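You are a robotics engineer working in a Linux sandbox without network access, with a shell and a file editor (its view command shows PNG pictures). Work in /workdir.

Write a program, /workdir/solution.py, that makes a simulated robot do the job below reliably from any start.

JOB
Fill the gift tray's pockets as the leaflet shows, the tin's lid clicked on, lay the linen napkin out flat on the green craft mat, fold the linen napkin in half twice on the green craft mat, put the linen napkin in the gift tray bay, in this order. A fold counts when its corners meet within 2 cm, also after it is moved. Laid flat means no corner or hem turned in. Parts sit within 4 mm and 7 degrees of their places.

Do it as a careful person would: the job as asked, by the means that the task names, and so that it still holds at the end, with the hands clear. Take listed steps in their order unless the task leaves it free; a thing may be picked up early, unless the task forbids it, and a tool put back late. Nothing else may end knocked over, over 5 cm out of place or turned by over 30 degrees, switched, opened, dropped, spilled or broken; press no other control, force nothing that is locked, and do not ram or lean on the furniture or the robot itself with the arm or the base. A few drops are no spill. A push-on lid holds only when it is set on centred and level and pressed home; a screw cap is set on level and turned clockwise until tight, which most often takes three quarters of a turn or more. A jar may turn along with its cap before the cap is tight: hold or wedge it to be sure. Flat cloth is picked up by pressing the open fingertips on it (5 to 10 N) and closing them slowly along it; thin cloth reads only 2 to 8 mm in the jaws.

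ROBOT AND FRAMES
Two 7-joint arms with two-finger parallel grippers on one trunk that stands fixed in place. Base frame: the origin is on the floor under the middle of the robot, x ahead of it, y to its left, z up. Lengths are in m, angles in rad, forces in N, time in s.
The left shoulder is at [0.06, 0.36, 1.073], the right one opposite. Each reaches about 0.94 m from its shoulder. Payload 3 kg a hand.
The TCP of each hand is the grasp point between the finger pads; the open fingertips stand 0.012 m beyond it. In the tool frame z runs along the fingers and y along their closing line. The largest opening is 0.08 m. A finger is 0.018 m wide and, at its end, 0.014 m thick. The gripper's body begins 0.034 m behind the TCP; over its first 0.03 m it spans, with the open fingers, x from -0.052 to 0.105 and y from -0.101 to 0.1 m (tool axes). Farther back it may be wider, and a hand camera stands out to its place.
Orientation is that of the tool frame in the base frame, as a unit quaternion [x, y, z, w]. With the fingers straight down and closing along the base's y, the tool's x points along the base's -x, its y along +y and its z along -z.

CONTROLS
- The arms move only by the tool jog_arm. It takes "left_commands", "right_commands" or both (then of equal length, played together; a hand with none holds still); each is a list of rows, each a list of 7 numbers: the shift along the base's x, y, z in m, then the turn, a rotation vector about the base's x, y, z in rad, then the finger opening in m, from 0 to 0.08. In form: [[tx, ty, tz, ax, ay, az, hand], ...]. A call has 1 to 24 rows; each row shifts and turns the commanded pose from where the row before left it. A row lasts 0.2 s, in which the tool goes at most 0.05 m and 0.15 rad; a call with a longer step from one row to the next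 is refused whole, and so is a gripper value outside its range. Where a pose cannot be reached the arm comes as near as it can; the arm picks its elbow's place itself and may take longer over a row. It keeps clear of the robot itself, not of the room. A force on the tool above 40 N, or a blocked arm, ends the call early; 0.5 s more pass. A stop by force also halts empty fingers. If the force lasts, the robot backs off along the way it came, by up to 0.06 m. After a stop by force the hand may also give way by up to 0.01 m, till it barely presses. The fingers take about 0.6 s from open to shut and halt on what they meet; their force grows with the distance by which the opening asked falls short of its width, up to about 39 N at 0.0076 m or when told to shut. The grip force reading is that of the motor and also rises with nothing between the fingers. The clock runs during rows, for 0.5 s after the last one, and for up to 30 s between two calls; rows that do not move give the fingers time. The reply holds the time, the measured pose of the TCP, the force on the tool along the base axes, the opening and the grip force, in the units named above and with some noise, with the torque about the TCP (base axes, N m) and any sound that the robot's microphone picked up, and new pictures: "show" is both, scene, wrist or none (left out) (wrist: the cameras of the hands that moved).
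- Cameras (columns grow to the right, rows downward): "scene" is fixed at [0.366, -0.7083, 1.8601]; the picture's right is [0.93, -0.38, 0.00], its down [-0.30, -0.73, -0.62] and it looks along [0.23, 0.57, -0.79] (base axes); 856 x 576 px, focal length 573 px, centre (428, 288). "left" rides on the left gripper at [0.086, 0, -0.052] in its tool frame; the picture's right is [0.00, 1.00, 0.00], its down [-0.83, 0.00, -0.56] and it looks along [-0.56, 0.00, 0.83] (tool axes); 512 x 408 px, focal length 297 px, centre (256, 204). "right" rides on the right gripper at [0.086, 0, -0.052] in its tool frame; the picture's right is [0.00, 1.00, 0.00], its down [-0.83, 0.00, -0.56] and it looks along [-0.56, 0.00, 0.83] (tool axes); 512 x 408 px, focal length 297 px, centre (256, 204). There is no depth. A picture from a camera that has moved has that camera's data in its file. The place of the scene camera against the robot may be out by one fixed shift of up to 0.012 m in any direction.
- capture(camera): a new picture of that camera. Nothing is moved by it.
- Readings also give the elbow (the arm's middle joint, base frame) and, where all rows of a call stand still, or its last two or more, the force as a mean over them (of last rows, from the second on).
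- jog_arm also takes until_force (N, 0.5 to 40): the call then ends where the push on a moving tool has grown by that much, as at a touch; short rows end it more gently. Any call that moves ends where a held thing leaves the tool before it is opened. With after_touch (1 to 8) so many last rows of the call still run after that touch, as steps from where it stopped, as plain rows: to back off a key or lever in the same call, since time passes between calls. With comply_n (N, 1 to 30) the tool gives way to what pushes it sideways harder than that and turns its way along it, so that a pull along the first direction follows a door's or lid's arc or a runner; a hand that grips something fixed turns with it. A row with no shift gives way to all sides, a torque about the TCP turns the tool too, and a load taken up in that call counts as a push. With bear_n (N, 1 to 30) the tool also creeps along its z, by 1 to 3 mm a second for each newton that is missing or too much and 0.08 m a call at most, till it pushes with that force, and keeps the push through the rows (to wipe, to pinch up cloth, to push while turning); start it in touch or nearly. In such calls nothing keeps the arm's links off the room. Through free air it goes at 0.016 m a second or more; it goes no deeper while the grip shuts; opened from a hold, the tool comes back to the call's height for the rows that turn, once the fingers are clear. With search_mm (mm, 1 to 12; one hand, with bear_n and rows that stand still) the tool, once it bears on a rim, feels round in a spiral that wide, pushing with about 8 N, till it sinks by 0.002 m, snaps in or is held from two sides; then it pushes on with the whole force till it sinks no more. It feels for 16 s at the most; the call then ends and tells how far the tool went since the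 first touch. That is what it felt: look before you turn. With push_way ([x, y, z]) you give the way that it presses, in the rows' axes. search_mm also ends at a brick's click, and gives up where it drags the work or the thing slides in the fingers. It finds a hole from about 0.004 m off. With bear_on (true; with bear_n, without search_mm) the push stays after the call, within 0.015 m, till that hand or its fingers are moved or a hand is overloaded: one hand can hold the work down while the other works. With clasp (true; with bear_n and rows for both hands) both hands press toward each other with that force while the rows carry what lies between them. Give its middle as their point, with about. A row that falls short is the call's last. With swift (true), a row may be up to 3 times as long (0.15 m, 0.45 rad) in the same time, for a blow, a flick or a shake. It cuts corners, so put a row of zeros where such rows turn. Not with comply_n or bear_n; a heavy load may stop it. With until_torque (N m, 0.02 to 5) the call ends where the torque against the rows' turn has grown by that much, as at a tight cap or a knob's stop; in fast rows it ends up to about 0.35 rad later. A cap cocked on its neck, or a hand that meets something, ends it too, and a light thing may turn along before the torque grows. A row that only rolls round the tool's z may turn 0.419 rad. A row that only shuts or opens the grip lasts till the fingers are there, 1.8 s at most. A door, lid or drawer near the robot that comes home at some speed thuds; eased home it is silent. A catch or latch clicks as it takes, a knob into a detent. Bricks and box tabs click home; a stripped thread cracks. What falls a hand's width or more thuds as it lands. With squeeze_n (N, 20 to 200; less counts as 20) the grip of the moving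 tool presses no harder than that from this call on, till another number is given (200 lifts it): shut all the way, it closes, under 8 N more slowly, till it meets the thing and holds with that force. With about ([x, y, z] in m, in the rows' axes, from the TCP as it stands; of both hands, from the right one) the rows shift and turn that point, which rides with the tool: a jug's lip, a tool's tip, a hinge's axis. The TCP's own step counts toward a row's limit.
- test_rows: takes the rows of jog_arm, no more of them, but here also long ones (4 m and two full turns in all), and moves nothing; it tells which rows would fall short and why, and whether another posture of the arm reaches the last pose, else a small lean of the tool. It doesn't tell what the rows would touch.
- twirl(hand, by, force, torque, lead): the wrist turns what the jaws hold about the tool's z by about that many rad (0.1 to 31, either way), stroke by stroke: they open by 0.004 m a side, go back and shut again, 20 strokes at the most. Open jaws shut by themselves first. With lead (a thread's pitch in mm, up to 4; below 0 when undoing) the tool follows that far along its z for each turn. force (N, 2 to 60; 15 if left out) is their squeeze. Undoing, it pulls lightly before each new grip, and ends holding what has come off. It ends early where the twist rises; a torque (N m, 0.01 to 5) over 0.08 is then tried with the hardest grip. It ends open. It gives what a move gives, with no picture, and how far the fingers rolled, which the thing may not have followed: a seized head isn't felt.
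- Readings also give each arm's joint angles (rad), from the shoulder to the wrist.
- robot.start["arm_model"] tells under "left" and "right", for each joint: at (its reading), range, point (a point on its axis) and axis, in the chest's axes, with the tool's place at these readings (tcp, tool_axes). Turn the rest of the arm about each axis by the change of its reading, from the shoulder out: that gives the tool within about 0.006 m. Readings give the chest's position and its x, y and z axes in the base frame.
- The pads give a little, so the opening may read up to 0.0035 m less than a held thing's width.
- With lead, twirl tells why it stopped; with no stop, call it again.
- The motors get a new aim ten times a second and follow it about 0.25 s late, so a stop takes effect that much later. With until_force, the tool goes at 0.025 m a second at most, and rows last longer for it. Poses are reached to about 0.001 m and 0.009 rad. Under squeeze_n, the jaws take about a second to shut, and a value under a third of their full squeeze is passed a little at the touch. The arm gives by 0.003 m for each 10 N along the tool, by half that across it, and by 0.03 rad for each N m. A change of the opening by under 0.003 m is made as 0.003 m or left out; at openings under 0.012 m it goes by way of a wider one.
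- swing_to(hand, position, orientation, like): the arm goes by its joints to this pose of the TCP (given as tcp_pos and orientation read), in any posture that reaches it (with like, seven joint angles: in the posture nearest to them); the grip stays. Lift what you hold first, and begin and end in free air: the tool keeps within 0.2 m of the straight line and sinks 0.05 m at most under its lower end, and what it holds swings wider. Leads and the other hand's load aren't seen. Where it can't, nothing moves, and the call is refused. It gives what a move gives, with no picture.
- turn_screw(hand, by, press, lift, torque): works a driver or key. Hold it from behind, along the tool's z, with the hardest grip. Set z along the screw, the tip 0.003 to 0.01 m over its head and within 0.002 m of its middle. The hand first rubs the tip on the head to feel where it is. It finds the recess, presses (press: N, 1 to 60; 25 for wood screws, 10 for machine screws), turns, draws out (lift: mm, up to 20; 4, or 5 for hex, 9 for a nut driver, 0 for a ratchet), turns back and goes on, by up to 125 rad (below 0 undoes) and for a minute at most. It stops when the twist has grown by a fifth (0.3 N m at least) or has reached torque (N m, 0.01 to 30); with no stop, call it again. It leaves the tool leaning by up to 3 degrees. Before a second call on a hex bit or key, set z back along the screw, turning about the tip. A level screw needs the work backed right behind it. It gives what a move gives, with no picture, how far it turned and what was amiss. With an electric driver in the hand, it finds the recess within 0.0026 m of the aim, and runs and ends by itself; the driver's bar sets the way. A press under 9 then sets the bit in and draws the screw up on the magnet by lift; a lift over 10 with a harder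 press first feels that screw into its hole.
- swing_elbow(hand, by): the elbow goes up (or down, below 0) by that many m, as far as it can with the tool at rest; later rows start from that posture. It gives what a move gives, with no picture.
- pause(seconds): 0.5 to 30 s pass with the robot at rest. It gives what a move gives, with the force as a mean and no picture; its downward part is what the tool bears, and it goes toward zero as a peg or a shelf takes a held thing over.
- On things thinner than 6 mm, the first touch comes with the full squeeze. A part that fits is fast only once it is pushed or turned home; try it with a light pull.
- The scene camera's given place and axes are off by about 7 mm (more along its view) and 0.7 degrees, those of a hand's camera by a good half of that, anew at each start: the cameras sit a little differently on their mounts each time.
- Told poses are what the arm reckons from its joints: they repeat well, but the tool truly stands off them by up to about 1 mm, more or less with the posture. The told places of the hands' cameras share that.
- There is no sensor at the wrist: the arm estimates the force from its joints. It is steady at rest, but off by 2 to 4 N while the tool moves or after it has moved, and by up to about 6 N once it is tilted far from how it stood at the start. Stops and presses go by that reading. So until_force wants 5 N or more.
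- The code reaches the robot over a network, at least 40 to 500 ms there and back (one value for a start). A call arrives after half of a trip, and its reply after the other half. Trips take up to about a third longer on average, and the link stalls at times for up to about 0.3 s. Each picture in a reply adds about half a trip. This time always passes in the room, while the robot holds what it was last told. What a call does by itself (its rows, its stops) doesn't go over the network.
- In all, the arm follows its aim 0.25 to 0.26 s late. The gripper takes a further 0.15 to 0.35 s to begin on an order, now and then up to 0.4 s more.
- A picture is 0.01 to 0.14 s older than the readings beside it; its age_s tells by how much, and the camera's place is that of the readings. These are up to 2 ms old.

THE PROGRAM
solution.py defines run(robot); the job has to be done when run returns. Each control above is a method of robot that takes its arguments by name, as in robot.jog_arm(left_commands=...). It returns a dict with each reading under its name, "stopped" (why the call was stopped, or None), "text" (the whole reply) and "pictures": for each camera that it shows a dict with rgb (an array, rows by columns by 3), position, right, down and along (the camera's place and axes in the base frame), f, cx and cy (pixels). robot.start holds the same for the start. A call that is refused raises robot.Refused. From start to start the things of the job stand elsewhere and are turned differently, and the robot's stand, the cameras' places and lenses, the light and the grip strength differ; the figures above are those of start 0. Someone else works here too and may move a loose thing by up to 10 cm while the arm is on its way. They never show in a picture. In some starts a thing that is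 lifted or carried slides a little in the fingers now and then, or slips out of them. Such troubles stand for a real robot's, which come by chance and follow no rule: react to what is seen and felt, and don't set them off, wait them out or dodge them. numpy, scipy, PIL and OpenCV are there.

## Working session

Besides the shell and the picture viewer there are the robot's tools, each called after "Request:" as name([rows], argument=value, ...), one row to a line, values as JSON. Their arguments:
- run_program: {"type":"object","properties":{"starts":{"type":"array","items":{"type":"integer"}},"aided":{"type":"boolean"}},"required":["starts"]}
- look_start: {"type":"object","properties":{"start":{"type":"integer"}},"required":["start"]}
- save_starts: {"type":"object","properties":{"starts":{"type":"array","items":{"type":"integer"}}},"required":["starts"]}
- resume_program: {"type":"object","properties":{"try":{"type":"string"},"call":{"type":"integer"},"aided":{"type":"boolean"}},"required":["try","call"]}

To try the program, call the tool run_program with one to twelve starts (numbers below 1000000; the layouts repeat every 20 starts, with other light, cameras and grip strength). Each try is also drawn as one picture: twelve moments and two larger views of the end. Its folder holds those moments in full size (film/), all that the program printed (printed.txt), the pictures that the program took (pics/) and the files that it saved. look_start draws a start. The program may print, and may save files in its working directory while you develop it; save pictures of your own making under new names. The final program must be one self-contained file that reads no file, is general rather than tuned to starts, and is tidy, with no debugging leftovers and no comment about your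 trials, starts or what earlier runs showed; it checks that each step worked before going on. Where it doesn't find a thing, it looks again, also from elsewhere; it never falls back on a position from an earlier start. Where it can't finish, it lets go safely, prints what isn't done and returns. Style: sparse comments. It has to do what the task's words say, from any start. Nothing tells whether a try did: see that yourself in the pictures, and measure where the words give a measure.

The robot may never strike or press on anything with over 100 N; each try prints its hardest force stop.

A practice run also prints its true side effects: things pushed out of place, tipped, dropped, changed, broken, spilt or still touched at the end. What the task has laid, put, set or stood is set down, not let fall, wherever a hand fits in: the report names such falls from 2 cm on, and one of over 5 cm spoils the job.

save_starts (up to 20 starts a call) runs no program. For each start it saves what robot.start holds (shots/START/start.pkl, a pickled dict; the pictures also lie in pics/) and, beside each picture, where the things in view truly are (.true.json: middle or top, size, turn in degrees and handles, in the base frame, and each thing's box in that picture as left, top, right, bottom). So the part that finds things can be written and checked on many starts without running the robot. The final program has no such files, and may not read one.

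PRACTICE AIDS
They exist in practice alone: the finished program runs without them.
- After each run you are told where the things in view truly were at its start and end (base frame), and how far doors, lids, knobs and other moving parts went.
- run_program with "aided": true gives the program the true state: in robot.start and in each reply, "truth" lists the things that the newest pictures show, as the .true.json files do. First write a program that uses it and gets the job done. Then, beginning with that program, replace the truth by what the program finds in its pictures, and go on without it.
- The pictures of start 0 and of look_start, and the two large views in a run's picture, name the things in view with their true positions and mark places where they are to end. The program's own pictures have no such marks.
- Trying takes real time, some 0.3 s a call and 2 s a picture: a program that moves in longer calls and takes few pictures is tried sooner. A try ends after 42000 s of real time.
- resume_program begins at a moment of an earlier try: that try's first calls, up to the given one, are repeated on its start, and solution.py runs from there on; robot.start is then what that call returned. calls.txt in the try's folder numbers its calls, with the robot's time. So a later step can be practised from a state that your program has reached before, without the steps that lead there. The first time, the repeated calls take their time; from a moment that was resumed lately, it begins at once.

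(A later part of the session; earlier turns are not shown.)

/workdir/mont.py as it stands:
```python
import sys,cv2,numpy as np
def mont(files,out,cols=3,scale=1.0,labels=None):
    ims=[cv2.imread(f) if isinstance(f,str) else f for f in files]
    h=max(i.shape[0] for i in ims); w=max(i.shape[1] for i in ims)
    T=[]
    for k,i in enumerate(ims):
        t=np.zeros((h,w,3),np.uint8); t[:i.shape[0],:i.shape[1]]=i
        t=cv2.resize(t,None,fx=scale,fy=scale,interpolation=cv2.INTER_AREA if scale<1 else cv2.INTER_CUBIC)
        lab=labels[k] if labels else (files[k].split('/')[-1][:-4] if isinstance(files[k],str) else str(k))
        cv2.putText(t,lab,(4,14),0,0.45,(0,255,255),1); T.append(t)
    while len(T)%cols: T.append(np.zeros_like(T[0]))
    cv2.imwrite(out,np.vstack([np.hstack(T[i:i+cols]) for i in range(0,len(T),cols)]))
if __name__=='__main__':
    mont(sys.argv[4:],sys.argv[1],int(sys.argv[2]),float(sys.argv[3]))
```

```bash
cd /workdir && cat src/tray.py
```

```text
# ---------------------------------------------------------------- filling the tray

CRUISE = 0.815
SEATS = {TIN: (None, RIM, FLOOR), CUP: (None, RIM, FLOOR), MATCHBOX: (None, RIM, FLOOR), VIAL: (None, RIM, FLOOR),
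         LID: (TIN, FLOOR + 0.04, FLOOR + 0.031), CANDLE: (CUP, FLOOR + 0.034, FLOOR + 0.005)}


def clearance(points, pos, rot, opening):
    """How far the tops of standing things are from the gripper's fingers and body."""
    x, y, z = rot.inv().apply(points - pos).T
    y = np.abs(y)
    boxes = [(np.abs(x) - 0.011, y - opening / 2 - 0.014 - 0.3 * np.clip(0.005 - z, 0, 0.04), z - TIPS),
             (np.abs(x) - 0.036, y - 0.101, z + 0.034), (np.abs(x - 0.0265) - 0.0785, y - 0.05, z + 0.034)]
    return min((norm(np.maximum(b, 0), axis=0) + np.minimum(np.max(b, axis=0), 0)).min() for b in map(np.array, boxes))


class Packer:
    """The right hand's work on the tray."""

    def __init__(self, rig):
        self.rig, self.rim, self.wood, self.brown = rig, None, None, None
        self.loose, self.seated, self.clutter, self.source = {}, {}, np.zeros((0, 3)), None

    @property
    def tray(self):
        return Frame(self.rim[:2], self.rim[5], TRAY)

    # ------------------------------------------------------------ looking

    def view_at(self, hand, pos, yaw, lean=None):
        rig = self.rig
        while lean is not None and not 0.24 < stretch(hand, pos, upright(yaw, lean)) < 0.68:
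            pos = pos + at(heading(radial(hand, pos)), 0) * (0.01 if stretch(hand, pos, upright(yaw, lean)) < 0.4 else -0.01)
        rig.travel(*rig.route(hand, pos, yaw, lean))
        rig.untwist(hand)
        return rig.look(hand)

    def view_down(self, hand, xy, height):
        lean = np.radians(-25)
        return self.view_at(hand, viewpoint(at(xy, BENCH + height), 0.0, lean), 0.0, lean)

    def find_tray(self):
        before = [] if self.rim is None else [(self.rim[:2], 0.45)]
        for xy, height in before + [((0.48, -0.18), 0.54), ((0.5, 0.05), 0.54), ((0.5, -0.42), 0.54), ((0.6, -0.1), 0.45)]:
            view = self.view_down("right", xy, height)
            rim = locate_tray(view, self.rim)
            if rim is not None:
                self.rim = rim
                return view
        raise Trouble("the tray was not found")

    def calibrate(self, hand, views, slack):
        """Finds how the camera really sits on the hand, from views of the tray from several sides."""
        x, share = fit(POCKETS, views, self.rim, slack, (12, 8, 5, 3, 2, 2), np.zeros(6))
        log("calibrated", hand, x, share)  #DBG
        if share < 0.7:
            raise Trouble(f"the {hand} camera's views of the tray do not agree")
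        self.rig.mount[hand] = x[6:]
        self.brown = np.median(Chart(self.tray.world(BAY), 0.07, 0.004).draw(views[-1], redness(views[-1].rgb), FLOOR))
        return x[:6]

    def prepare(self):
        rig = self.rig
        rig.go("left", [0.45, 0.5, 1.05])
        views = [self.find_tray()]
        for x, turn in ((0.08, 1.4), (0.03, 0.0), (0.0, -1.1)):
            xy = self.tray.world([x, ROW])
            views.append(self.view_at("right", at(xy, 0.9), radial("right", xy) + turn))
        overviews = self.overviews()
        self.rim = self.calibrate("right", views + overviews, LEVEL)
        self.take_stock(overviews)
        rig.travel(*rig.route("right", at(self.tray.world([0.03, -0.4]), 0.95), 0.0))
        xy = self.tray.world([0.05, 0.03])
        self.calibrate("left", [self.view_at("left", at(xy, 0.92), radial("left", xy) + turn) for turn in (0.8, -0.9)]
                       + [self.view_down("left", self.tray.world([0, 0.1]), 0.42)], np.zeros(6))
        rig.travel(*rig.route("left", at(self.tray.world([0.1, 0.55]), 1.1), 0.0))

    def overviews(self):
        return [self.view_down("right", self.tray.world(xy), 0.36) for xy in ([0.09, -0.17], [0.0, -0.3])]

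    def take_stock(self, views):
        """Notes where the loose parts stand and what else could be in the hand's way."""
        tray, view = self.tray, views[0]
        chart = Chart(tray.world([0.03, -0.26]), 0.09, 0.004)
        self.wood = np.median(tints(chart.draw(view, view.light, BENCH)).reshape(-1, 3), 0)
        self.loose = {}
        for part in sorted(set(PARTS) - set(self.seated), key=(LID, TIN, CANDLE, MATCHBOX, CUP, VIAL).index):
            pose = part.locate(views, self.wood, Frame(tray.world([0.04, -0.2]), tray.yaw, (0.22, 0.24)), self.others(part).values())
            dbg_part("stock", part, pose)  #DBG
            if pose is not None:
                self.loose[part] = pose
        chart, points = Chart(tray.world([0.08, -0.25]), 0.36, 0.01), []
        for view in views:
            tint = tints(chart.draw(view, view.light, BENCH + 0.03)) - self.wood
            red_or_blue = (tint[..., 0] > 0.36) | ((tint[..., 0] < -0.3) & (tint[..., 1] < -0.38))
            xy = chart.xy[ndimage.binary_opening(red_or_blue & (chart.draw(view, view.clear, BENCH + 0.03) > 0.99))]
            points += [at(p, BENCH + 0.06) for p in xy if not tray.holds(p) and all(norm(p - o[:2]) > 0.05 for o in self.loose.values())]
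        strip = np.array([[at(tray.world([x, y]), BENCH) for y in np.arange(-0.3, -0.09, 0.01)] for x in np.arange(0.15, 0.36, 0.005)])
        bench = views[0].sample(wooden(views[0], self.wood), views[0].project(strip)).mean(1)
        edge = strip[np.flatnonzero(np.r_[1, bench] > 0.4).max().clip(0, len(strip) - 1), 0]
        log("leaflet", edge, "clutter", len(points))  #DBG
        points += [edge + at(np.array([0.5 * z, y]) @ tray.axes, z) for y in np.arange(-0.12, 0.32, 0.02) for z in np.arange(0.02, 0.2, 0.02)]
        self.clutter = np.array(points)

    def others(self, part):
        return {p: pose for p, pose in (self.loose | self.seated).items() if p is not part}

    def check_tray(self, view):
        contours = [c for c, part in zip(POCKETS, (None, MATCHBOX, VIAL, TIN, CUP)) if part not in self.seated]
        rim, share = fit(contours, [view], self.rim, [0.002, 0.002, 0, 0, 0, 0.01], (6, 4, 2))
        log("tray", (rim[:6] - self.rim)[[0, 1, 5]] * 1000, round(share, 2))  #DBG
        if share < 0.18:
            raise Trouble("the tray has moved")

    def refind_tray(self):
        """Follows the tray, and what sits in it, if it has been moved."""
        rim, before = self.rim, self.tray
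        self.find_tray()
        log("refound", (self.rim - rim)[[0, 1, 5]] * 1000)  #DBG
        if norm(self.rim[:2] - rim[:2]) < 0.003 and abs(wrap(self.rim[5] - rim[5])) < 0.025:
            self.rim = rim
        for pose in self.seated.values():
            pose[:2] = self.tray.world(before.local(pose))

    # ------------------------------------------------------------ moves

    def move(self, *stations, **options):
        stopped = self.rig.travel(*stations, **options)
        if stopped:
            raise Trouble(f"a move ended early: {stopped}")

    def strain(self, pos, yaw, lean, opening, obstacles):
        """How unsuitable a pose of the hand is."""
        rot = upright(yaw, lean)
        reach = [stretch("right", at(pos, z), rot) for z in (pos[2], 0.86)]
        if wrist_room("right", pos, yaw) < 0.25 or min(reach) < 0.188 or max(reach) > 0.692:
            return 1e4
        return ((max(0.018 - clearance(obstacles, pos, rot, opening), 0) / 0.005) ** 2 + (max(0.25 - min(reach), 0) / 0.03) ** 2
                + ((yaw - radial("right", pos)) / 1.6) ** 2 + (lean / 0.25) ** 2)

    def plan(self, part, pose, goal):
        """The hand's height over the part's foot, its lean, its yaws at both places and the width that it grips."""
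        obstacles = np.vstack([self.clutter] + [placed(o, p.outline(p.height)) for p, o in self.others(part).items()])
        rim = [at(self.tray.world(TRAY * s), RIM) for t in np.linspace(-1, 1, 25) for s in ((t, -1), (1, t), (-1, t))]
        yaws = np.radians(np.arange(-180, 271, 15 if part.round else 90))
        options = []
        for lean in np.radians([0, -10, 10, -20, 20, -28]):
            above = part.clear + TIPS * np.cos(lean) + 0.009 * abs(np.sin(lean))
            for side in (0,) if part.round else (0, 1):
                width, chosen = 2 * part.half[1 - side], []
                for place, gap, near in ((pose, 0.02, np.vstack([obstacles, rim])), (goal, 0.008, obstacles)):
                    turns = yaws if part.round else yaws[side::2] + wrap(place[5], np.pi)
                    chosen.append(min((self.strain(place[:3] + UP * above, yaw, lean, width + gap, near), yaw) for yaw in turns))
                options.append((chosen[0][0] + chosen[1][0] + side, above, lean, chosen[0][1], chosen[1][1], width))
        log("plan", part.name, np.array(min(options)))  #DBG
        if min(options)[0] >= 1e4:
            raise Trouble(f"the {part.name} is out of reach")
        return min(options)[1:]

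    def carry(self, pos, yaw, lean, grip=None):
        """Goes over the standing things, swinging wide of the shoulder."""
        rig = self.rig
        start, yaw0 = rig.pos("right"), rig.yaw("right")
        tilt = (upright(yaw0, lean).inv() * rig.rot("right")).as_rotvec()
        stations = []
        for t in np.arange(1, 7) / 6:
            place, turn = start + t * (pos - start), yaw0 + t * (yaw - yaw0)
            rot = upright(turn, lean) * Rot.from_rotvec(tilt * (1 - t))
            while t < 1 and stretch("right", place, rot) < 0.22:
                place = place + at(heading(radial("right", place)), 0) * 0.01
            stations.append({"right": (place, rot, grip)})
        self.move(*stations, pace=0.035)

    def in_hand(self, part, view, near):
        """The part's pose in the hand's own axes, as the view shows it."""
        pos, rot = self.rig.pos("right"), self.rig.rot("right")
        pose, share = part.fit([view], pose_of(pos + rot.apply(near[0]), rot * near[1]), LOOSE, (16, 10, 5, 3, 3))
        log("in hand", part.name, share, np.degrees(pose[3:6]))  #DBG
        dbg_part("hand", part, pose)  #DBG
        if share < 0.45:
            raise Trouble(f"the {part.name} is not between the fingers")
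        return self.to_hand(pose)

    def to_hand(self, pose):
        back = self.rig.rot("right").inv()
        return back.apply(pose[:3] - self.rig.pos("right")), back * attitude(pose)

    def goal(self, part):
        base, _, floor = SEATS[part]
        xy = self.tray.world(part.pocket) if base is None else self.seated[base][:2]
        return np.r_[xy, floor, 0, 0, self.rim[5] + SQUARE]

    def take(self, part):
        rig, known = self.rig, self.loose[part]
        above, lean, yaw, yaw_there, width = self.plan(part, known, self.goal(part))
        self.carry(at(known, max(CRUISE + 0.03, BENCH + above + 0.07)), yaw, lean, min(width + 0.022, OPEN))
        pose, share = part.fit([rig.look("right")], known, LEVEL, (14, 8, 4, 2))
        log("refind", part.name, share)  #DBG
        dbg_part("near", part, pose)  #DBG
        if share < 0.6:
            raise Trouble(f"the {part.name} has moved")
        rot = upright(yaw + pose[5] - known[5], lean)
        self.move({"right": (at(pose, BENCH + part.height + 0.025), rot)})
        self.move({"right": (at(pose, BENCH + above),)}, until_force=9)
        if abs(self.in_hand(part, rig.look("right"), self.to_hand(pose))[0][1]) > 0.005:
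            raise Trouble(f"the {part.name} has moved")
        self.move({"right": (None, None, 0.0)}, squeeze_n=part.squeeze)
        self.source = rig.pos("right"), rig.yaw("right"), lean
        if abs(rig.width("right") - width) > 0.005:
            raise Trouble(f"the {part.name} was not gripped")
        foot, turn = self.to_hand(pose)
        held = foot * [1, 0, 1], turn
        shown = self.in_hand(part, rig.look("right"), held)
        self.move({"right": (at(pose, CRUISE + above),)}, pace=0.025)
        self.carry(at(self.goal(part), CRUISE + above), yaw_there, lean)
        return held, shown

    def slid(self, part, view, held, shown):
        """The hold as it is now: the one that was taken, changed by what the view shows to have changed."""
        now = self.in_hand(part, view, shown)
        middle = UP * part.height / 2
        shift, turn = now[0] + now[1].apply(middle) - shown[0] - shown[1].apply(middle), now[1] * shown[1].inv()
        log("slid", shift * 1000, np.degrees(turn.as_rotvec()))  #DBG
        shift = shift if norm(shift) > 0.003 else np.zeros(3)
        turned = turn * held[1] if turn.magnitude() > 0.08 else held[1]
        return held[0] + held[1].apply(middle) + shift - turned.apply(middle), turned

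    def aim(self, part, held, z):
        """The hand's pose that has the held part upright over its place, with its foot at z."""
        rot, goal = self.rig.rot("right"), self.goal(part)
        pose = pose_of(np.zeros(3), rot * held[1])
        rot = Rot.from_rotvec([0, 0, 0 if part.round else wrap(goal[5] - pose[5], np.pi)]) * Rot.from_rotvec(at(-pose[3:5], 0)) * rot
        return at(goal, z) - rot.apply(held[0]), rot

    def sink(self, part, taken, shown):
        """Lowers the part into its place; where it lands on the edge, it tries beside that."""
        rig, (_, mouth, floor) = self.rig, SEATS[part]
        view = rig.look("right")
        self.check_tray(view)
        self.move({"right": self.aim(part, self.slid(part, view, taken, shown), mouth + 0.008)}, pace=0.02)
        for aside in np.array([(0, 0), (-2.5, 0), (2.5, 0), (-5, 0), (0, 2.5), (0, -2.5), (5, 0), (-2.5, 2.5), (-2.5, -2.5), (-7.5, 0)]) / 1000:
            held = self.slid(part, rig.look("right"), taken, shown)
            pos, rot = self.aim(part, held, mouth + 0.003)
            self.move({"right": (pos + upright(rig.yaw("right")).apply(at(aside * [-1, 1], 0)), rot)}, pace=0.02)
            rig.travel({"right": (rig.aim["right"][0] - UP * (mouth - floor + 0.009),)}, pace=0.004, until_force=12)
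            foot = rig.pos("right") + rig.rot("right").apply(held[0])
            log("landed", aside, (foot - self.goal(part)[:3]) * 1000)  #DBG
            if foot[2] < floor + 0.008:
                return
            print("~" + part.name, end=" ")  #DBG
            self.move({"right": (rig.pos("right") + UP * (mouth + 0.008 - foot[2]),)}, pace=0.01)
        raise Trouble(f"the {part.name} does not go into its place")

    def let_go(self):
        rig = self.rig
        rig.go("right", grip=max(rig.width("right") + 0.012, 0.03))
        rig.travel({"right": (at(rig.pos("right"), 0.88),)}, pace=0.025)
        self.source = None

    def put(self, part, taken, shown):
        rig = self.rig
        self.sink(part, taken, shown)
        if part is LID:
            rig.travel({"right": (rig.pos("right") - UP * 0.02,)}, pace=0.002, until_force=25)
        self.let_go()
        pose, share = part.fit([rig.look("right")], self.goal(part), [0.003, 0.003, 0, 0, 0, 0.1])
        log("seated", part.name, round(share, 2), (pose - self.goal(part))[[0, 1, 5]] * 1000)  #DBG
        dbg_part("seated", part, pose)  #DBG
        if share < 0.25:
            raise Trouble(f"the {part.name} is not in its place")
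        self.seated[part] = pose
        del self.loose[part]

    def click_lid(self):
        """Presses the lid with the shut fingertips till it is heard or felt to be home."""
        rig, pose = self.rig, self.seated[TIN]
        for force, aside in ((32, 0), (39, 0), (36, 0.014), (36, -0.014)):
            xy = pose[:2] + aside * heading(rig.yaw("right"))
            rig.travel({"right": (at(xy, 0.83), upright(rig.yaw("right")), 0.0)}, {"right": (at(xy, 0.817),)})
            rig.travel({"right": (at(xy, 0.785),)}, pace=0.002, until_force=force)
            height = rig.pos("right")[2] - TIPS - SEATS[LID][2] - LID.height
            log("pressed", height, rig.heard)  #DBG
            rig.travel({"right": (at(xy, 0.86),)})
            if "snap" in rig.heard or (force > 32 and not aside and abs(height) < 0.001):
                return
        raise Trouble("the lid does not click on")

    def set_back(self):
        """Returns what the fingers still hold to where it was taken."""
        rig = self.rig
        if self.source is not None and rig.width("right") > 0.005:
            pos, yaw, lean = self.source
            if norm(rig.pos("right") - pos) > 0.004:
                rig.go("right", at(rig.pos("right"), pos[2] - BENCH + CRUISE))
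                self.carry(pos + UP * (CRUISE - BENCH), yaw, lean)
                rig.go("right", pos + UP * 0.02)
                rig.travel({"right": (pos - UP * 0.002,)}, pace=0.005, until_force=9)
        self.let_go()
        rig.go("right", grip=OPEN)

    def fill(self):
        for part in PARTS:
            for _ in range(6):
                tag(part.name)  #DBG
                try:
                    if part not in self.loose:
                        raise Trouble(f"the {part.name} was not found")
                    self.put(part, *self.take(part))
                    break
                except Trouble as trouble:
                    log("TROUBLE", trouble); print("!", part.name, str(trouble)[-70:-45] if "early" in str(trouble) else str(trouble)[-14:], end="; ")  #DBG
                    self.rig.look("right")  #DBG
                    self.set_back()
                    self.refind_tray()
                    self.take_stock(self.overviews())
            else:
                raise Trouble(f"the {part.name} could not be put in its place")
            if part is LID:
                self.click_lid()
```

```bash
cd /workdir && cat src/see_tray.py; cat lg.sh; cat tools.py; cat mock.py | head -120
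```

```text
# ---------------------------------------------------------------- seeing the tray and its parts

RIM = 0.768
FLOOR = 0.752
TRAY = np.array([0.113, 0.152])
BAY = np.array([0.0, 0.037])
ROW = -0.1113
DARK, TEAL, PURPLE, RED = np.array([(-1, -1, -1), (-3, 1.5, 1.5), (0, -3, 3), (3, -3, 0)]) / 3
LEVEL = np.array([0.02, 0.02, 0, 0, 0, 0.2])
LOOSE = np.array([0.004, 0.004, 0.004, 0.03, 0.03, 0.05])


def ring(radius, z, xy=(0, 0)):
    return np.array([at(xy + radius * heading(a), z) for a in np.arange(48) * np.pi / 24])


def oblong(half, z, xy=(0, 0)):
    return np.array([at(xy + np.multiply(half, s), z) for s in ((1, 1), (-1, 1), (-1, -1), (1, -1))])


def attitude(pose):
    """A pose is the place of a thing's foot, its tilt about x and y, and its yaw."""
    return Rot.from_rotvec([pose[3], pose[4], 0]) * Rot.from_rotvec([0, 0, pose[5]])


def pose_of(foot, rot):
    axis = rot.apply(UP)
    tilt = unit(np.cross(UP, axis)) * np.arccos(np.clip(axis[2], -1, 1))
    return np.r_[foot, tilt[:2], (Rot.from_rotvec(-tilt) * rot).as_rotvec()[2]]


def placed(pose, points):
    return attitude(pose).apply(points) + pose[:3]


class Contour:
    """One level ring, or the silhouette of several. Its inside has more of the colour than its outside."""

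    def __init__(self, colour, *rings, bevel=0.0, count=48):
        self.colour, self.points = np.float32(colour), np.vstack(rings)
        self.solid, self.bevel, self.count = len(rings) > 1, bevel, count

    def trace(self, view, pose):
        loop = self.points
        if self.solid:
            loop = loop[cv2.convexHull(np.float32(view.project(placed(pose, loop))), returnPoints=False).ravel()]
        loop = np.vstack([loop, loop[:1]])
        path = np.r_[0, np.cumsum(norm(np.diff(loop, axis=0), axis=1))]
        marks = (np.arange(self.count) + 0.5) / self.count * path[-1]
        return [np.stack([np.interp(marks + d, path, c) for c in loop.T], 1) for d in (0, 1e-4)]

    def seek(self, view, pose, span):
        """Points of the contour, its normals there, the edges found along these, and how many points are in view."""
        points, ahead = self.trace(view, pose)
        pixels = view.project(placed(pose, points))
        along = view.project(placed(pose, ahead)) - pixels
        along /= np.maximum(norm(along, axis=1, keepdims=True), 1e-9)
        normal = along[:, ::-1] * [1, -1]
        outer = view.project(placed(pose, points + 0.01 * (points - self.points.mean(0)))) - pixels
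        normal *= np.sign(np.sum(normal * outer, 1, keepdims=True))
        sunk = points + self.bevel * (np.cross(UP, ahead - points) / 1e-4 - 1.25 * UP)
        twin = np.minimum(np.sum((view.project(placed(pose, sunk)) - pixels) * normal, 1, keepdims=True), 0)
        offsets = np.arange(-span, span + 0.1, 0.25)

        def shade(shift):
            places = pixels[:, None] + (offsets + shift)[..., None] * normal[:, None]
            return sum(view.sample(view.light, places + k * along[:, None]) for k in (-1.5, 0, 1.5)) @ self.colour / 3

        step = sum(np.sqrt(np.maximum(shade(shift - 0.7) - shade(shift + 0.7), 0)) for shift in (0, twin)) / 2
        best = np.argmax(step * (1 - 0.15 * (offsets / span) ** 2), axis=1)
        in_view = view.sample(view.clear, pixels[None])[0] > 0.99
        found = in_view & (step[np.arange(self.count), best] > 0.24) & (np.abs(offsets[best]) < span)
        return points[found], normal[found], (pixels + offsets[best, None] * normal)[found], in_view.sum()


def fit(contours, views, pose, slack, spans=(8, 5, 3, 2), mount=None):
    """Moves the pose, and the camera's mount if one is given, till the contours lie on edges. Also tells the share that does."""
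    slack = np.r_[slack, np.repeat([0.003, 0.005], 3) * (mount is not None)]
    first, free = np.r_[pose, np.zeros(6)], np.flatnonzero(slack)
    x = np.r_[pose, np.zeros(6) if mount is None else mount]

    def misses(x):
        if mount is not None:
            for view in views:
                view.correct(x[6:])
        return np.concatenate([np.sum((v.project(placed(x, p)) - edges) * n, 1) for v, p, n, edges, _ in marks if len(p)])

    for span in spans:
        marks = [(view, *contour.seek(view, x, span)) for view in views for contour in contours]
        if sum(len(m[1]) for m in marks) < 10:
            return x, 0.0
        for width in (span / 2, span / 4, 0.5):
            miss = misses(x)
            slopes = np.stack([(misses(x + 1e-3 * slack * (np.arange(12) == i)) - miss) / 1e-3 for i in free], 1)
            weighted = slopes.T / (width ** 2 + miss ** 2)
            x[free] -= slack[free] * np.linalg.solve(weighted @ slopes + np.eye(len(free)), weighted @ miss + (x - first)[free] / slack[free])
    expected = max(sum(m[4] for m in marks), 0.45 * sum(c.count for c in contours))
    allowed = max(1.0, 0.0006 * views[0].f / norm(views[0].pos - x[:3]))
    return x, float(np.sum(np.abs(misses(x)) < allowed) / expected)


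def tints(light):
    return np.stack([light[..., 0] - light[..., 1], light[..., 1] - light[..., 2], light.mean(-1)], -1)


def wooden(view, wood):
    return np.float32(np.all(np.abs(tints(view.light) - wood) < [0.1, 0.11, 0.8], axis=-1))


class Part:
    """Size and looks of a part; heights count from its foot, tints from the bench's wood."""

    def __init__(self, name, half, height, contours, patch, tint, spread, pocket, clear, squeeze=200):
        self.name, self.half, self.height, self.contours = name, np.broadcast_to(half, 2), height, contours
        self.patch, self.tint, self.spread = patch, np.array(tint), np.array(spread)
        self.pocket, self.clear, self.squeeze = np.array([pocket, ROW]), clear, squeeze
        self.round = np.ndim(half) == 0

    def outline(self, z):
        return ring(self.half[0], z)[::3] if self.round else np.vstack([oblong(self.half * [k, 1], z) for k in (1, 0.35)])

    def fit(self, views, pose, slack=LEVEL, spans=(8, 5, 3, 2)):
        x, share = fit(self.contours, views, pose, np.r_[slack[:5], slack[5] * (not self.round)], spans)
        return x[:6], share

    def likeness(self, view, wood):
        return np.float32(np.exp(-np.sum(((tints(view.light) - wood - self.tint) / self.spread) ** 2, -1))) * view.clear

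    def candidates(self, view, wood, zone):
        """The places in the zone where the picture shows most of this part's patch of colour."""
        inner, outer, z = self.patch
        chart = Chart(zone.centre, np.abs(zone.axes).T @ zone.half + 0.05, 0.002)
        radii = chart.step * np.hypot(*np.mgrid[-22:23, -22:23])
        patch, round_it = (inner <= radii) & (radii <= outer), np.abs(radii - max(outer, self.half[0]) - 0.008) < 0.004
        like = chart.draw(view, self.likeness(view, wood), BENCH + z)
        like = like if self.round else ndimage.grey_closing(like, 8)
        score = cv2.filter2D(like, -1, patch / patch.sum() - 0.5 * round_it / round_it.sum())
        score -= 0.4 * cv2.dilate(cv2.blur(like, (4, 4)), np.uint8(round_it))
        score *= cv2.filter2D(chart.draw(view, wooden(view, wood), BENCH + z), -1, round_it / round_it.sum())
        peaks = (score == ndimage.maximum_filter(score, 13)) & (score > 0.03) & zone.holds(chart.xy)
        return sorted(zip(score[peaks], map(tuple, chart.xy[peaks])), reverse=True)[:5]

    def locate(self, views, wood, zone, taken=()):
        """The pose of the part upright on the bench, or None."""
        best, found = 0.0, None
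        for view in views:
            for score, xy in self.candidates(view, wood, zone):
                for yaw in [0.0] if self.round else np.arange(6) * np.pi / 6:
                    pose, share = self.fit([view], [*xy, BENCH, 0, 0, yaw])
                    if share > 0.6 and all(norm(pose[:2] - other[:2]) > 0.02 for other in taken):
                        if len(views) > 1:
                            pose, share = self.fit(views, pose, LEVEL, (3, 2))
                        if share > 0.6 and share + 0.3 * score > best:
                            best, found = share + 0.3 * score, pose
        return found


TIN = Part("tin", 0.026, 0.04, [Contour(TEAL, ring(0.0234, 0.04))],
           (0, 0.022, 0.039), (-0.68, -0.32, -0.25), (0.25, 0.15, 0.7), 0.012, 0.019)
CUP = Part("cup", 0.0265, 0.034, [Contour((0, 0, 1), ring(0.0266, 0.0337)), Contour(DARK, ring(0.0222, 0.033))],
           (0.022, 0.026, 0.034), (-0.12, -0.2, 0.3), (0.14, 0.14, 0.35), 0.0798, 0.0185)
LID = Part("lid", 0.0285, 0.012, [Contour(TEAL, ring(0.0281, 0), ring(0.0282, 0.0116))],
           (0, 0.027, 0.01), (-0.95, -0.3, -0.27), (0.25, 0.15, 0.7), 0.012, 0.002)
CANDLE = Part("candle", 0.022, 0.05, [Contour(PURPLE, ring(0.0193, 0), ring(0.0221, 0.0457))],
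              (0, 0.02, 0.04), (0.12, -0.77, 0), (0.25, 0.3, 0.9), 0.0798, 0.032)
MATCHBOX = Part("matchbox", (0.0265, 0.0075), 0.036, [Contour(RED, oblong((0.0263, 0.0073), 0), oblong((0.0263, 0.0073), 0.0356))],
                (0, 0.02, 0.022), (0.95, -0.12, -0.6), (0.5, 0.25, 0.9), -0.0906, 0.02, 20)
VIAL = Part("vial", 0.0135, 0.062, [Contour((-1, 0, 0), ring(0.0084, 0.047), ring(0.0085, 0.0615), count=36),
                                    Contour((0, -0.5, -0.5), ring(0.013, 0.034), ring(0.0128, 0.04), count=24)],
            (0, 0.008, 0.06), (-0.12, -0.26, -0.95), (0.22, 0.17, 0.45), -0.0477, 0.022)
PARTS = TIN, CUP, LID, CANDLE, MATCHBOX, VIAL
POCKETS = [Contour(DARK, oblong((0.1063, 0.1086), 0, BAY), count=96),
           Contour(DARK, oblong((0.0104, 0.0292), 0, MATCHBOX.pocket), bevel=0.002, count=32),
           Contour(DARK, ring(0.0163, 0, VIAL.pocket), bevel=0.002, count=24),
           Contour(DARK, ring(0.0287, 0, TIN.pocket), bevel=0.002, count=36),
           Contour(DARK, ring(0.0292, 0, CUP.pocket), bevel=0.002, count=36)]


def locate_tray(view, before=None):
    """The pose of the tray's rim, or None."""
    chart = Chart(view.on_plane(view.centre, RIM), 0.5, 0.004)
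    red, yellow, light = np.moveaxis(tints(view.light), -1, 0)
    bench = np.quantile(np.r_[0.2, red[(yellow > 0.2) & (red > 0.05) & (light > 4.2)]], 0.3)
    brown = np.float32(np.interp(red - bench, (0.02, 0.13, 0.3, 0.4), (-0.1, 0.14, 0.14, -0.1)))
    brown = chart.draw(view, brown * view.clear, RIM)
    patch, guesses = Chart((0, 0), 0.22, chart.step), [] if before is None else [(1.0, *before[:2], before[5])]
    for yaw in np.radians(np.arange(-90, 90, 5)):
        box = Frame((0, 0), yaw, TRAY)
        inside, round_it = box.holds(patch.xy), box.holds(patch.xy, -0.02) & ~box.holds(patch.xy)
        score = cv2.filter2D(brown, -1, inside / inside.sum() - round_it / round_it.sum(), borderType=cv2.BORDER_CONSTANT)
        guesses.append((score.max(), *chart.xy.reshape(-1, 2)[score.argmax()], yaw))
    for _, x, y, yaw in sorted(guesses, reverse=True)[:16]:
        pose, share = max((fit(POCKETS, [view], [x, y, RIM, 0, 0, yaw + turn], LEVEL, (10, 7, 5, 3, 2)) for turn in (0, np.pi)), key=lambda f: f[1])
        if share > 0.55:
            return pose[:6]
    return None
#!/bin/bash
sed -E 's/ q\[[^]]*\]//g; s/\{.seconds.: 0.5\}//; s/stops so far: [0-9]+, the hardest at [0-9]+ N//; s/hand out of reach, approached as far as the arm can/OOR/; s/ w[0-9]+ jog//' "$@" | cut -c1-${W:-200}
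import json,glob,os,sys,pickle,cv2,numpy as np
from mont import mont
np.set_printoptions(precision=4,suppress=True,linewidth=200)
def loadpic(png):
    p=json.load(open(png[:-4]+'.json')); p['rgb']=cv2.imread(png)[:,:,::-1].copy(); p['file']=png; return p
def pics(run):
    files=sorted([f for f in glob.glob(run+'/pics/*.png') if not os.path.basename(f).startswith('000_')],key=lambda f:int(os.path.basename(f).split('_')[0]))
    meta=[json.loads(l) for l in open(run+'/pics.jsonl')] if os.path.exists(run+'/pics.jsonl') else []
    files=files[len(files)-len(meta):] if meta else files
    return [dict(m,file=f) for f,m in zip(files,meta)]
def load(mods):
    g={}
    src=''.join(open(f'/workdir/src/{m}.py').read() for m in mods)
    g.update(log=lambda *a:None,tag=lambda s:None,dump=lambda *a,**k:None)
    exec(compile(src,'src','exec'),g); return g
def sheet(runs,tags,out,cols=None,scale=0.5,cams=('left','right')):
    F=[];L=[]
    for r in runs:
        for p in pics(r):
            if p['cam'] in cams and (tags is None or any(p['tag']==t or (t.endswith('*') and p['tag'].startswith(t[:-1])) for t in tags)):
                F.append(p['file']);L.append(f"{r.split('start')[-1]} {p['tag']} #{p['call']}{p['cam'][0]}")
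    mont(F,out,cols or 6,scale,L)
if __name__=='__main__':
    runs=sorted(sum([glob.glob('runs/'+x) for x in sys.argv[1].split(',')],[]),key=lambda r:(r.split('_')[0],int(''.join(c for c in r.split('start')[-1].split('_')[0] if c.isdigit()) or 0)))
    sheet(runs,None if sys.argv[2]=='all' else sys.argv[2].split(','),'v/a.png',int(sys.argv[3]),float(sys.argv[4]))
import sys,os,pickle,json,numpy as np,cv2
from scipy.spatial.transform import Rotation as Rot
class Mock:
    class Refused(Exception): pass
    def __init__(s,k,g):
        s.start=pickle.load(open(f'/workdir/shots/{k}/start.pkl','rb')); s.g=g
        T={}
        for c in('scene','left','right'):
            for t in json.load(open(f'/workdir/shots/{k}/pics/000_{c}.true.json'))['things']: T[t['name']]=t
        s.T=T; T['linen napkin']['lies_open']=1; s.start['truth']=list(T.values()); s.M=np.array(T['green craft mat']['top'][:2])
        s.st={k:v for k,v in s.start.items() if k not in('pictures','arm_model')}; s.st['text']=''
        s.yaw={h:0.0 for h in('left','right')}; s.said=set()
    def rep(s): return dict(s.st,pictures={},stopped=None)
    def jog_arm(s,**a):
        for h in('left','right'):
            rows=a.get(h+'_commands')
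            if rows is None: continue
            assert 1<=len(rows)<=24
            for r in rows:
                m=3 if a.get('swift') else 1
                assert np.linalg.norm(r[:3])<=0.05*m+1e-9 and np.linalg.norm(r[3:6])<=0.15*m+1e-9 and 0<=r[6]<=0.08,r
                p=np.array(s.st[h+'_tcp_pos'])+r[:3]; R=Rot.from_rotvec(r[3:6])*Rot.from_quat(s.st[h+'_orientation'])
                s.st[h+'_tcp_pos']=p.tolist(); s.st[h+'_orientation']=R.as_quat().tolist(); s.st[h+'_grip_width']=max(r[6],0.002)
                y=R.apply([0,1,0]); s.yaw[h]+=s.g['wrap'](np.arctan2(y[1],y[0])-np.pi/2-s.yaw[h])
                q=list(s.st[h+'_joint angles']); q[6]=(s.yaw[h]-s.g['radial'](h,p))*(1 if h=='left' else -1); s.st[h+'_joint angles']=q
                d=s.g['stretch'](h,p,R)
                if h=='right' and p[2]<0.78: s.last=p[:2]
                if (not 0.24<d<0.705 or (not -3.64<q[6]<2.07 and R.apply([0,0,1])[2]<-0.8)) and (s.g['TAG'][0],h) not in s.said: s.said.add((s.g['TAG'][0],h)); print('  !',s.g['TAG'][0],h,p.round(3),round(d,3),round(q[6],2))
        W=[np.array(s.st[h+'_tcp_pos'])-0.19*Rot.from_quat(s.st[h+'_orientation']).apply([0,0,1]) for h in('left','right')]
        if np.linalg.norm(W[0]-W[1])<0.248: print('  ! wrists',s.g['TAG'][0],np.linalg.norm(W[0]-W[1]))
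        s.st['t']+=0.5+0.2*len(rows or a.get('left_commands')); return s.rep()
    def pause(s,**a): return s.rep()
    def capture(s,camera):
        R=Rot.from_quat(s.st[camera+'_orientation']); pos=np.array(s.st[camera+'_tcp_pos'])+R.apply([0.086,0,-0.052])
        p=dict(position=pos,right=R.apply([0,1,0]),down=R.apply([-0.829,0,-0.559]),along=R.apply([-0.559,0,0.829]),f=297.,cx=256,cy=204,rgb=np.zeros((408,512,3),np.uint8))
        v=s.g['View'](p); xy=v.on_plane(np.stack(np.meshgrid(np.arange(512),np.arange(408)),-1),0.743)[...,:2]
        im=p['rgb']; im[:]=(180,150,110); im[(np.abs(xy-s.M)<[0.265,0.29]).all(-1)]=(60,90,75)
        g=s.g; t=g['TAG'][0]; H=g['heading']; nap=g['NAP'][0]
        if t.startswith('tip') or t=='B':
            h='left' if t in('B','tip right') else 'right'; A=np.array(s.st[h+'_tcp_pos']); side=s.side; im[:]=(190,185,175)
            u=np.linspace(0,1,61); phi=s.yaw[h]+np.pi-side*3.7+side*u*7.5
            P=A+np.c_[(0.06-0.03*u)[:,None]*H(phi).T,-np.interp(u,[0,.3,.42,.5,.58,.7,1],[.275,.33,.38,.44,.38,.34,.32])]
            for i in sorted(range(60),key=lambda i:((pos-P[i])[:2]@H(phi[i])>0,-i)):
                out=(pos-P[i])[:2]@H(phi[i])>0; k=(1-0.9*u[i]) if out else 0.3
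                cv2.fillConvexPoly(im,np.int32(v.project([A,P[i],P[i+1]])*16),tuple(np.array([170,80,55])*max(k,.3)),cv2.LINE_AA,4)
            s.T['linen napkin']['own_corners']=np.array([A,P[0],P[30],P[60]]).tolist(); cv2.imwrite('last.png',im[...,::-1])
        else:
            sq=np.array([[0,0],[1,0],[1,1],[0,1.]]); W=nap.place.world if nap.place else None
            poly=(s.M+[0.02,-0.5]+sq*0.15 if t=='mat' or g['ROUND'][0]==1 else W([.05,.02]+sq*[.165,.335]) if t=='o1' else W([.0,.003]+sq*[.335,.165]) if t in('o1b','X')
                  else W([.08,.1]+sq*.165) if t=='o2' else s.M+[-0.2,-0.52]+sq*0.167 if t=='o3' else s.M+([0.04,-0.28] if g['V']['t']!='edge' else [-0.2,-0.27])+sq*0.167 if t=='o2b' else W(sq*.331+[0.002,0.002]-(g['ROUND'][0]==2)*sq[:,::-1]*[0.02,0]))
            m=np.ones(xy.shape[:2],bool); c=poly.mean(0)
            for a,b in zip(poly,np.roll(poly,-1,0)):
                n=np.array([a[1]-b[1],b[0]-a[0]]); m&=((xy-a)@n)*((c-a)@n)>0
            im[m]=(140,68,48)
        return dict(s.rep(),pictures={camera:p})
if __name__=='__main__':
    src=open('/workdir/solution.py').read(); os.chdir('/workdir/mockdir')
    for k in map(int,sys.argv[1:]):
        g={}; exec(compile(src,'solution','exec'),g); g['NAP']=[]; g['ROUND']=[0]; t0=g['tag']; g['tag']=lambda t,g=g,t0=t0:(t0(t),g['ROUND'].__setitem__(0,g['ROUND'][0]+(t=='o')))
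        init=g['Napkin'].__init__
        def ini(self,*a,init=init,g=g): init(self,*a); g['NAP'].append(self)
        g['Napkin'].__init__=ini
        m=Mock(k,g); m.side=[-1,1][k%2]; m.T['linen napkin'].setdefault('own_corners',np.zeros((4,3)).tolist())
        g['Packer'].prepare=lambda self,m=m:(setattr(self,'rim',np.r_[m.M+[-0.12,-0.48],0.768,0,0,0]),setattr(self,'brown',0.37)); g['Packer'].fill=lambda self:None
        print('start',k); g['run'](m); print(' t',round(m.st['t']))
```

```bash
cd /workdir && for r in runs/03[5-7]*; do if [ -f $r/log.txt ] && grep -q '## F1' $r/log.txt; then echo "$r $(awk '/## F1/{f=1} f&&/squeeze_n/{print; exit}' $r/log.txt | grep -oE ' g[0-9.]+ [0-9.]+N' | tr '\n' ' ') | $(awk '/## F1/{f=1} f&&/squeeze_n/{g=1;next} g&&/jog/{print; exit}' $r/log.txt | grep -oE ' g[0-9.]+ [0-9.]+N' | tr '\n' ' ') $(grep -m1 'QUAD o1' $r/log.txt | cut -c9-75) $(grep -oE 'o1 \[[0-9, ]+\]' $r/printed.txt | head -1)"; fi; done; cat an14.py; python3 an14.py 2>&1 | tail -70
```

```text
runs/035_start6  g0.0021 27.2N  g0.0021 15.3N  |  g0.0021 27.0N  g0.0021 14.9N   o1 [8, 14]
runs/035_start8  g0.002 41.8N  g0.0039 7.8N  |  g0.002 42.1N  g0.0035 5.9N   o1 [8, 100]
runs/036_start0  g0.002 39.4N  g0.002 39.1N  |  g0.002 39.1N  g0.002 39.5N  [0.3341 0.1636 0.3509 0.1666] flaws [0.0169 0.0206] area 0.500 [0.5 o1 [20, 30]
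runs/036_start10  g0.0027 2.6N  g0.003 4.3N  |  g0.0023 23.1N  g0.0027 2.7N  [0.3338 0.1654 0.3424 0.1702] flaws [0.0054 0.0079] area 0.505 [0.5 o1 [4, 7]
runs/036_start14  g0.0025 4.5N  g0.0025 5.1N  |  g0.0025 4.5N  g0.0022 4.9N  [0.3351 0.1679 0.3349 0.1674] flaws [0.0042 0.0029] area 0.501 [0.5 o1 [5, 7]
runs/036_start4  g0.0024 3.5N  g0.0048 6.2N  |  g0.0024 3.3N  g0.002 22.9N  [0.3357 0.1652 0.3401 0.166 ] flaws [0.0037 0.0048] area 0.499 [0.5 o1 [8, 10]
runs/036_start6  g0.0023 8.0N  g0.0023 11.1N  |  g0.0023 7.6N  g0.0023 10.7N  [0.3355 0.1671 0.3383 0.1662] flaws [0.005  0.0068] area 0.500 [0.5 o1 [8, 10]
runs/036_start8  g0.002 41.9N  g0.002 41.9N  |  g0.002 41.6N  g0.002 41.5N  [0.3348 0.1652 0.3399 0.1643] flaws [0.0051 0.0059] area 0.494 [0.5 o1 [5, 11]
runs/036_start9  g0.0023 9.7N  g0.002 42.1N  |  g0.0023 9.5N  g0.002 41.9N  [0.3377 0.1671 0.3319 0.168 ] flaws [0.0036 0.0009] area 0.501 [0.5 o1 [5, 7]
runs/037_start1  g0.0024 3.8N  g0.002 38.1N  |  g0.0024 3.8N  g0.002 38.0N  [0.3348 0.1672 0.3393 0.1683] flaws [0.005  0.0038] area 0.504 [0.5 o1 [6, 8]
runs/037_start10  g0.0023 23.2N  g0.0049 4.3N  |  g0.0023 23.0N  g0.0023 22.6N  [0.3189 0.1623 0.3442 0.1689] flaws [0.0073 0.0093] area 0.486 [0.5 o1 [13, 18]
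runs/037_start11  g0.0025 2.8N  g0.0022 23.0N  |  g0.0025 2.3N  g0.0022 23.1N  [0.3302 0.1681 0.3377 0.1687] flaws [0.0055 0.0028] area 0.500 [0.5 o1 [3, 7]
runs/037_start14  g0.002 27.6N  g0.0027 7.9N  |  g0.002 27.0N  g0.0027 7.8N  [0.3309 0.1584 0.3308 0.1694] flaws [0.0048 0.0041] area 0.482 [0.5 o1 [8, 37]
runs/037_start4  g0.002 22.9N  g0.002 22.6N  |  g0.002 23.2N  g0.002 22.9N  [0.3303 0.1637 0.3365 0.1678] flaws [0.0047 0.0033] area 0.493 [0.5 o1 [4, 5]
runs/037_start5  g0.0022 37.8N  g0.0019 38.2N  |  g0.0022 37.2N  g0.0019 38.0N  [0.3229 0.1752 0.3363 0.1443] flaws [0.0094 0.006 ] area 0.467 [0.5 o1 [8, 47]
runs/037_start6  g0.0021 27.1N  g0.0021 26.9N  |  g0.0021 26.8N  g0.0021 27.3N  [0.3379 0.1678 0.3516 0.1663] flaws [0.0214 0.0265] area 0.511 [0.5 o1 [20, 42]
runs/037_start8  g0.0023 6.2N  g0.0023 4.7N  |  g0.0023 6.4N  g0.0023 5.0N  [0.3372 0.1694 0.3648 0.1619] flaws [0.0239 0.0283] area 0.510 [0.5 o1 [34, 47]
import glob,re,numpy as np
np.set_printoptions(linewidth=200)
for f in sorted(glob.glob('runs/03[67]*/log.txt')):
    L=open(f).read().splitlines(); own=None
    for i,l in enumerate(L):
        m=re.match(r'\d+ pic left (\[\[.*\]\]) (\S+)',l)
        if m: own=np.array(eval(m.group(1)))[:,:2]; op=m.group(2)
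        m=re.match(r'flat\? \[([^]]*)\] skew (\S+) dent (\S+) blunt (\S+) area (\S+)',l)
        if m:
            c=own-own.mean(0); o=own[[int(np.argmax(c@d)) for d in ([-1,-1],[1,-1],[1,1],[-1,1])]]
            ts=np.linalg.norm(o-np.roll(o,1,0),axis=1); sk=np.linalg.norm(o[1]-o[3])-np.linalg.norm(o[0]-o[2])
            nxt=next((x for x in L[i+1:i+3] if x.startswith('## ')),'')
            g=next((x for x in L[i+1:] if x.startswith('GAPS o1')),None) if nxt=='## F1' else None
            if g:
                cc=np.array(re.match(r'GAPS \S+ \[([^]]*)\]',g).group(1).split(),float).reshape(4,3); g=int(sorted(np.linalg.norm(cc[a]-cc[b]) for a in range(4) for b in range(a))[1])
            print(f[5:-8].ljust(12),op,(np.array(m.group(1).split(),float)*1000).round().astype(int),'true',(ts*1000).round().astype(int),'skew %3d true %3d dent %2d blunt %2d area %s'%(float(m.group(2))*1000,sk*1000,float(m.group(3))*1000,float(m.group(4))*1000,m.group(5)),nxt[3:],g or '')
036_start0   0.95 [316 324 330 322] true [315 333 329 328] skew  38 true  35 dent  9 blunt  4 area 0.929 S 
036_start0   1.0 [333 327 335 331] true [330 336 336 336] skew   1 true   8 dent  4 blunt  6 area 0.980 F1 30
036_start10  0.98 [327 331 329 335] true [330 333 330 329] skew  14 true  11 dent  3 blunt  3 area 0.973 S 
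036_start10  0.99 [327 332 336 335] true [329 334 336 333] skew  10 true   5 dent  2 blunt  2 area 0.986 F1 7
036_start13  0.99 [325 330 336 331] true [325 337 336 335] skew  10 true   7 dent  6 blunt  4 area 0.974 S 
036_start13  1.0 [330 330 334 331] true [330 337 337 336] skew   7 true   5 dent 19 blunt  7 area 0.975 S 
036_start13  1.0 [329 330 335 332] true [330 337 336 336] skew   9 true   3 dent 30 blunt 20 area 0.970 S 
036_start13  1.0 [330 329 334 331] true [330 337 337 335] skew   6 true   2 dent 40 blunt 35 area 0.953  
036_start14  0.97 [319 328 331 324] true [321 338 329 331] skew  29 true  27 dent  6 blunt  3 area 0.944 S 
036_start14  1.0 [331 331 337 331] true [332 338 337 336] skew   2 true   6 dent  3 blunt  3 area 0.984 F1 7
036_start3   0.97 [327 328 333 327] true [327 334 301 300] skew  12 true  55 dent 17 blunt 25 area 0.960 S 
036_start3   0.98 [327 329 338 330] true [329 335 305 301] skew  13 true  50 dent 17 blunt 24 area 0.974 S 
036_start3   0.99 [329 330 338 331] true [329 336 305 302] skew   9 true  48 dent 17 blunt 25 area 0.980 S 
036_start3   0.99 [330 331 337 332] true [330 336 304 303] skew   9 true  48 dent 17 blunt 25 area 0.982  
036_start4   0.98 [329 333 329 326] true [330 336 331 332] skew  22 true  19 dent  3 blunt  4 area 0.967 S 
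036_start4   1.0 [333 332 334 334] true [334 335 336 337] skew  10 true  11 dent  2 blunt  2 area 0.989 F1 10
036_start6   0.96 [324 332 328 326] true [328 336 329 328] skew  19 true  19 dent  4 blunt  3 area 0.957 S 
036_start6   1.0 [331 333 335 328] true [332 337 334 332] skew   7 true   9 dent  4 blunt  3 area 0.982 F1 10
036_start8   0.98 [328 331 330 328] true [317 327 334 332] skew  18 true  26 dent  4 blunt  6 area 0.964 S 
036_start8   1.0 [333 330 333 331] true [326 330 336 335] skew  12 true  16 dent  3 blunt  4 area 0.981 F1 11
036_start9   0.98 [328 328 330 330] true [328 334 331 334] skew  20 true  13 dent  5 blunt  5 area 0.964 S 
036_start9   1.0 [333 331 334 333] true [333 337 335 336] skew   4 true   0 dent  4 blunt  4 area 0.987 F1 7
037_start0   0.8 [290 326 279 286] true [304 334 234 296] skew   9 true  70 dent 31 blunt 11 area 0.778 S 
037_start0   0.81 [289 314 265 322] true [269 320 228 319] skew -13 true  -1 dent  6 blunt  2 area 0.792 S 
037_start0   0.8 [289 314 266 322] true [269 318 228 320] skew -25 true -11 dent  7 blunt  2 area 0.791 S 
037_start0   0.8 [289 307 270 323] true [271 311 231 319] skew -18 true  -6 dent  9 blunt  2 area 0.787  
037_start1   0.98 [327 329 330 329] true [327 337 333 333] skew  17 true  18 dent  4 blunt  2 area 0.965 S 
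037_start1   1.0 [333 329 332 336] true [333 334 335 337] skew  10 true  11 dent  3 blunt  2 area 0.988 F1 8
037_start10  0.97 [323 331 330 329] true [330 333 334 331] skew  17 true  15 dent  5 blunt  6 area 0.964 S 
037_start10  0.99 [330 334 336 332] true [334 336 338 333] skew   9 true   6 dent  3 blunt  5 area 0.988 F1 18
037_start11  0.98 [324 329 335 328] true [327 337 334 333] skew  17 true  12 dent  7 blunt  2 area 0.966 S 
037_start11  0.97 [325 326 332 331] true [328 335 335 333] skew  -6 true  -2 dent  5 blunt  2 area 0.966 F1 7
037_start14  0.98 [322 335 335 323] true [316 329 337 331] skew   4 true   9 dent  9 blunt  6 area 0.961 S 
037_start14  0.99 [331 333 331 331] true [324 332 336 333] skew   8 true   6 dent  4 blunt  5 area 0.979 F1 37
037_start3   0.97 [320 329 330 323] true [320 338 331 326] skew  26 true  27 dent  7 blunt  5 area 0.946 S 
037_start3   1.0 [331 329 337 333] true [329 338 336 335] skew   2 true   8 dent  5 blunt  5 area 0.987 S 
037_start3   1.0 [332 329 337 333] true [330 338 336 335] skew   3 true   7 dent  5 blunt  5 area 0.987 S 
037_start3   1.0 [332 330 336 333] true [330 338 337 335] skew   2 true   7 dent  5 blunt  5 area 0.988 grab 
037_start4   0.98 [326 324 330 331] true [329 336 330 331] skew  14 true   9 dent  8 blunt  2 area 0.960 S 
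037_start4   0.98 [325 324 333 333] true [328 336 335 331] skew  -6 true  -2 dent  5 blunt  1 area 0.965 F1 5
037_start5   0.93 [307 338 337 308] true [312 337 335 318] skew  14 true  20 dent 16 blunt  6 area 0.929 S 
037_start5   0.98 [331 335 332 330] true [331 336 335 330] skew  10 true  11 dent  2 blunt  3 area 0.983 F1 47
037_start6   0.82 [258 333 345 282] true [256 336 336 297] skew  36 true  53 dent 30 blunt 20 area 0.806 S 
037_start6   0.99 [336 327 332 332] true [320 336 336 330] skew  11 true  11 dent  8 blunt 10 area 0.980 F1 42
037_start8   0.87 [296 315 338 307] true [244 335 333 325] skew  51 true  44 dent 18 blunt 23 area 0.853 S 
037_start8   0.98 [336 324 334 329] true [323 337 337 333] skew  11 true  10 dent  9 blunt 12 area 0.975 S 
037_start8   0.99 [337 327 335 330] true [327 336 336 334] skew   5 true   7 dent  7 blunt  8 area 0.983 F1 47
037_start9   0.91 [305 336 338 290] true [302 335 322 301] skew  -4 true  30 dent 23 blunt 15 area 0.896 S 
037_start9   0.99 [332 328 332 334] true [331 334 320 319] skew  14 true  30 dent  9 blunt 13 area 0.976 S 
037_start9   0.99 [332 329 333 333] true [331 334 320 318] skew  11 true  28 dent  9 blunt 13 area 0.979 S 
037_start9   0.99 [333 330 332 332] true [332 335 320 318] skew  10 true  27 dent  9 blunt 14 area 0.979 grab 
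037_start9   0.86 [279 326 341 299] true [289 330 320 289] skew  36 true  76 dent 22 blunt 15 area 0.846 S 
037_start9   0.98 [335 328 334 331] true [322 331 321 316] skew   7 true  33 dent 10 blunt 13 area 0.977 S 
037_start9   0.99 [337 328 333 332] true [326 331 322 317] skew   4 true  31 dent  9 blunt 12 area 0.981 S 
037_start9   0.99 [336 329 334 331] true [325 331 322 317] skew   5 true  31 dent  9 blunt 13 area 0.982  
```

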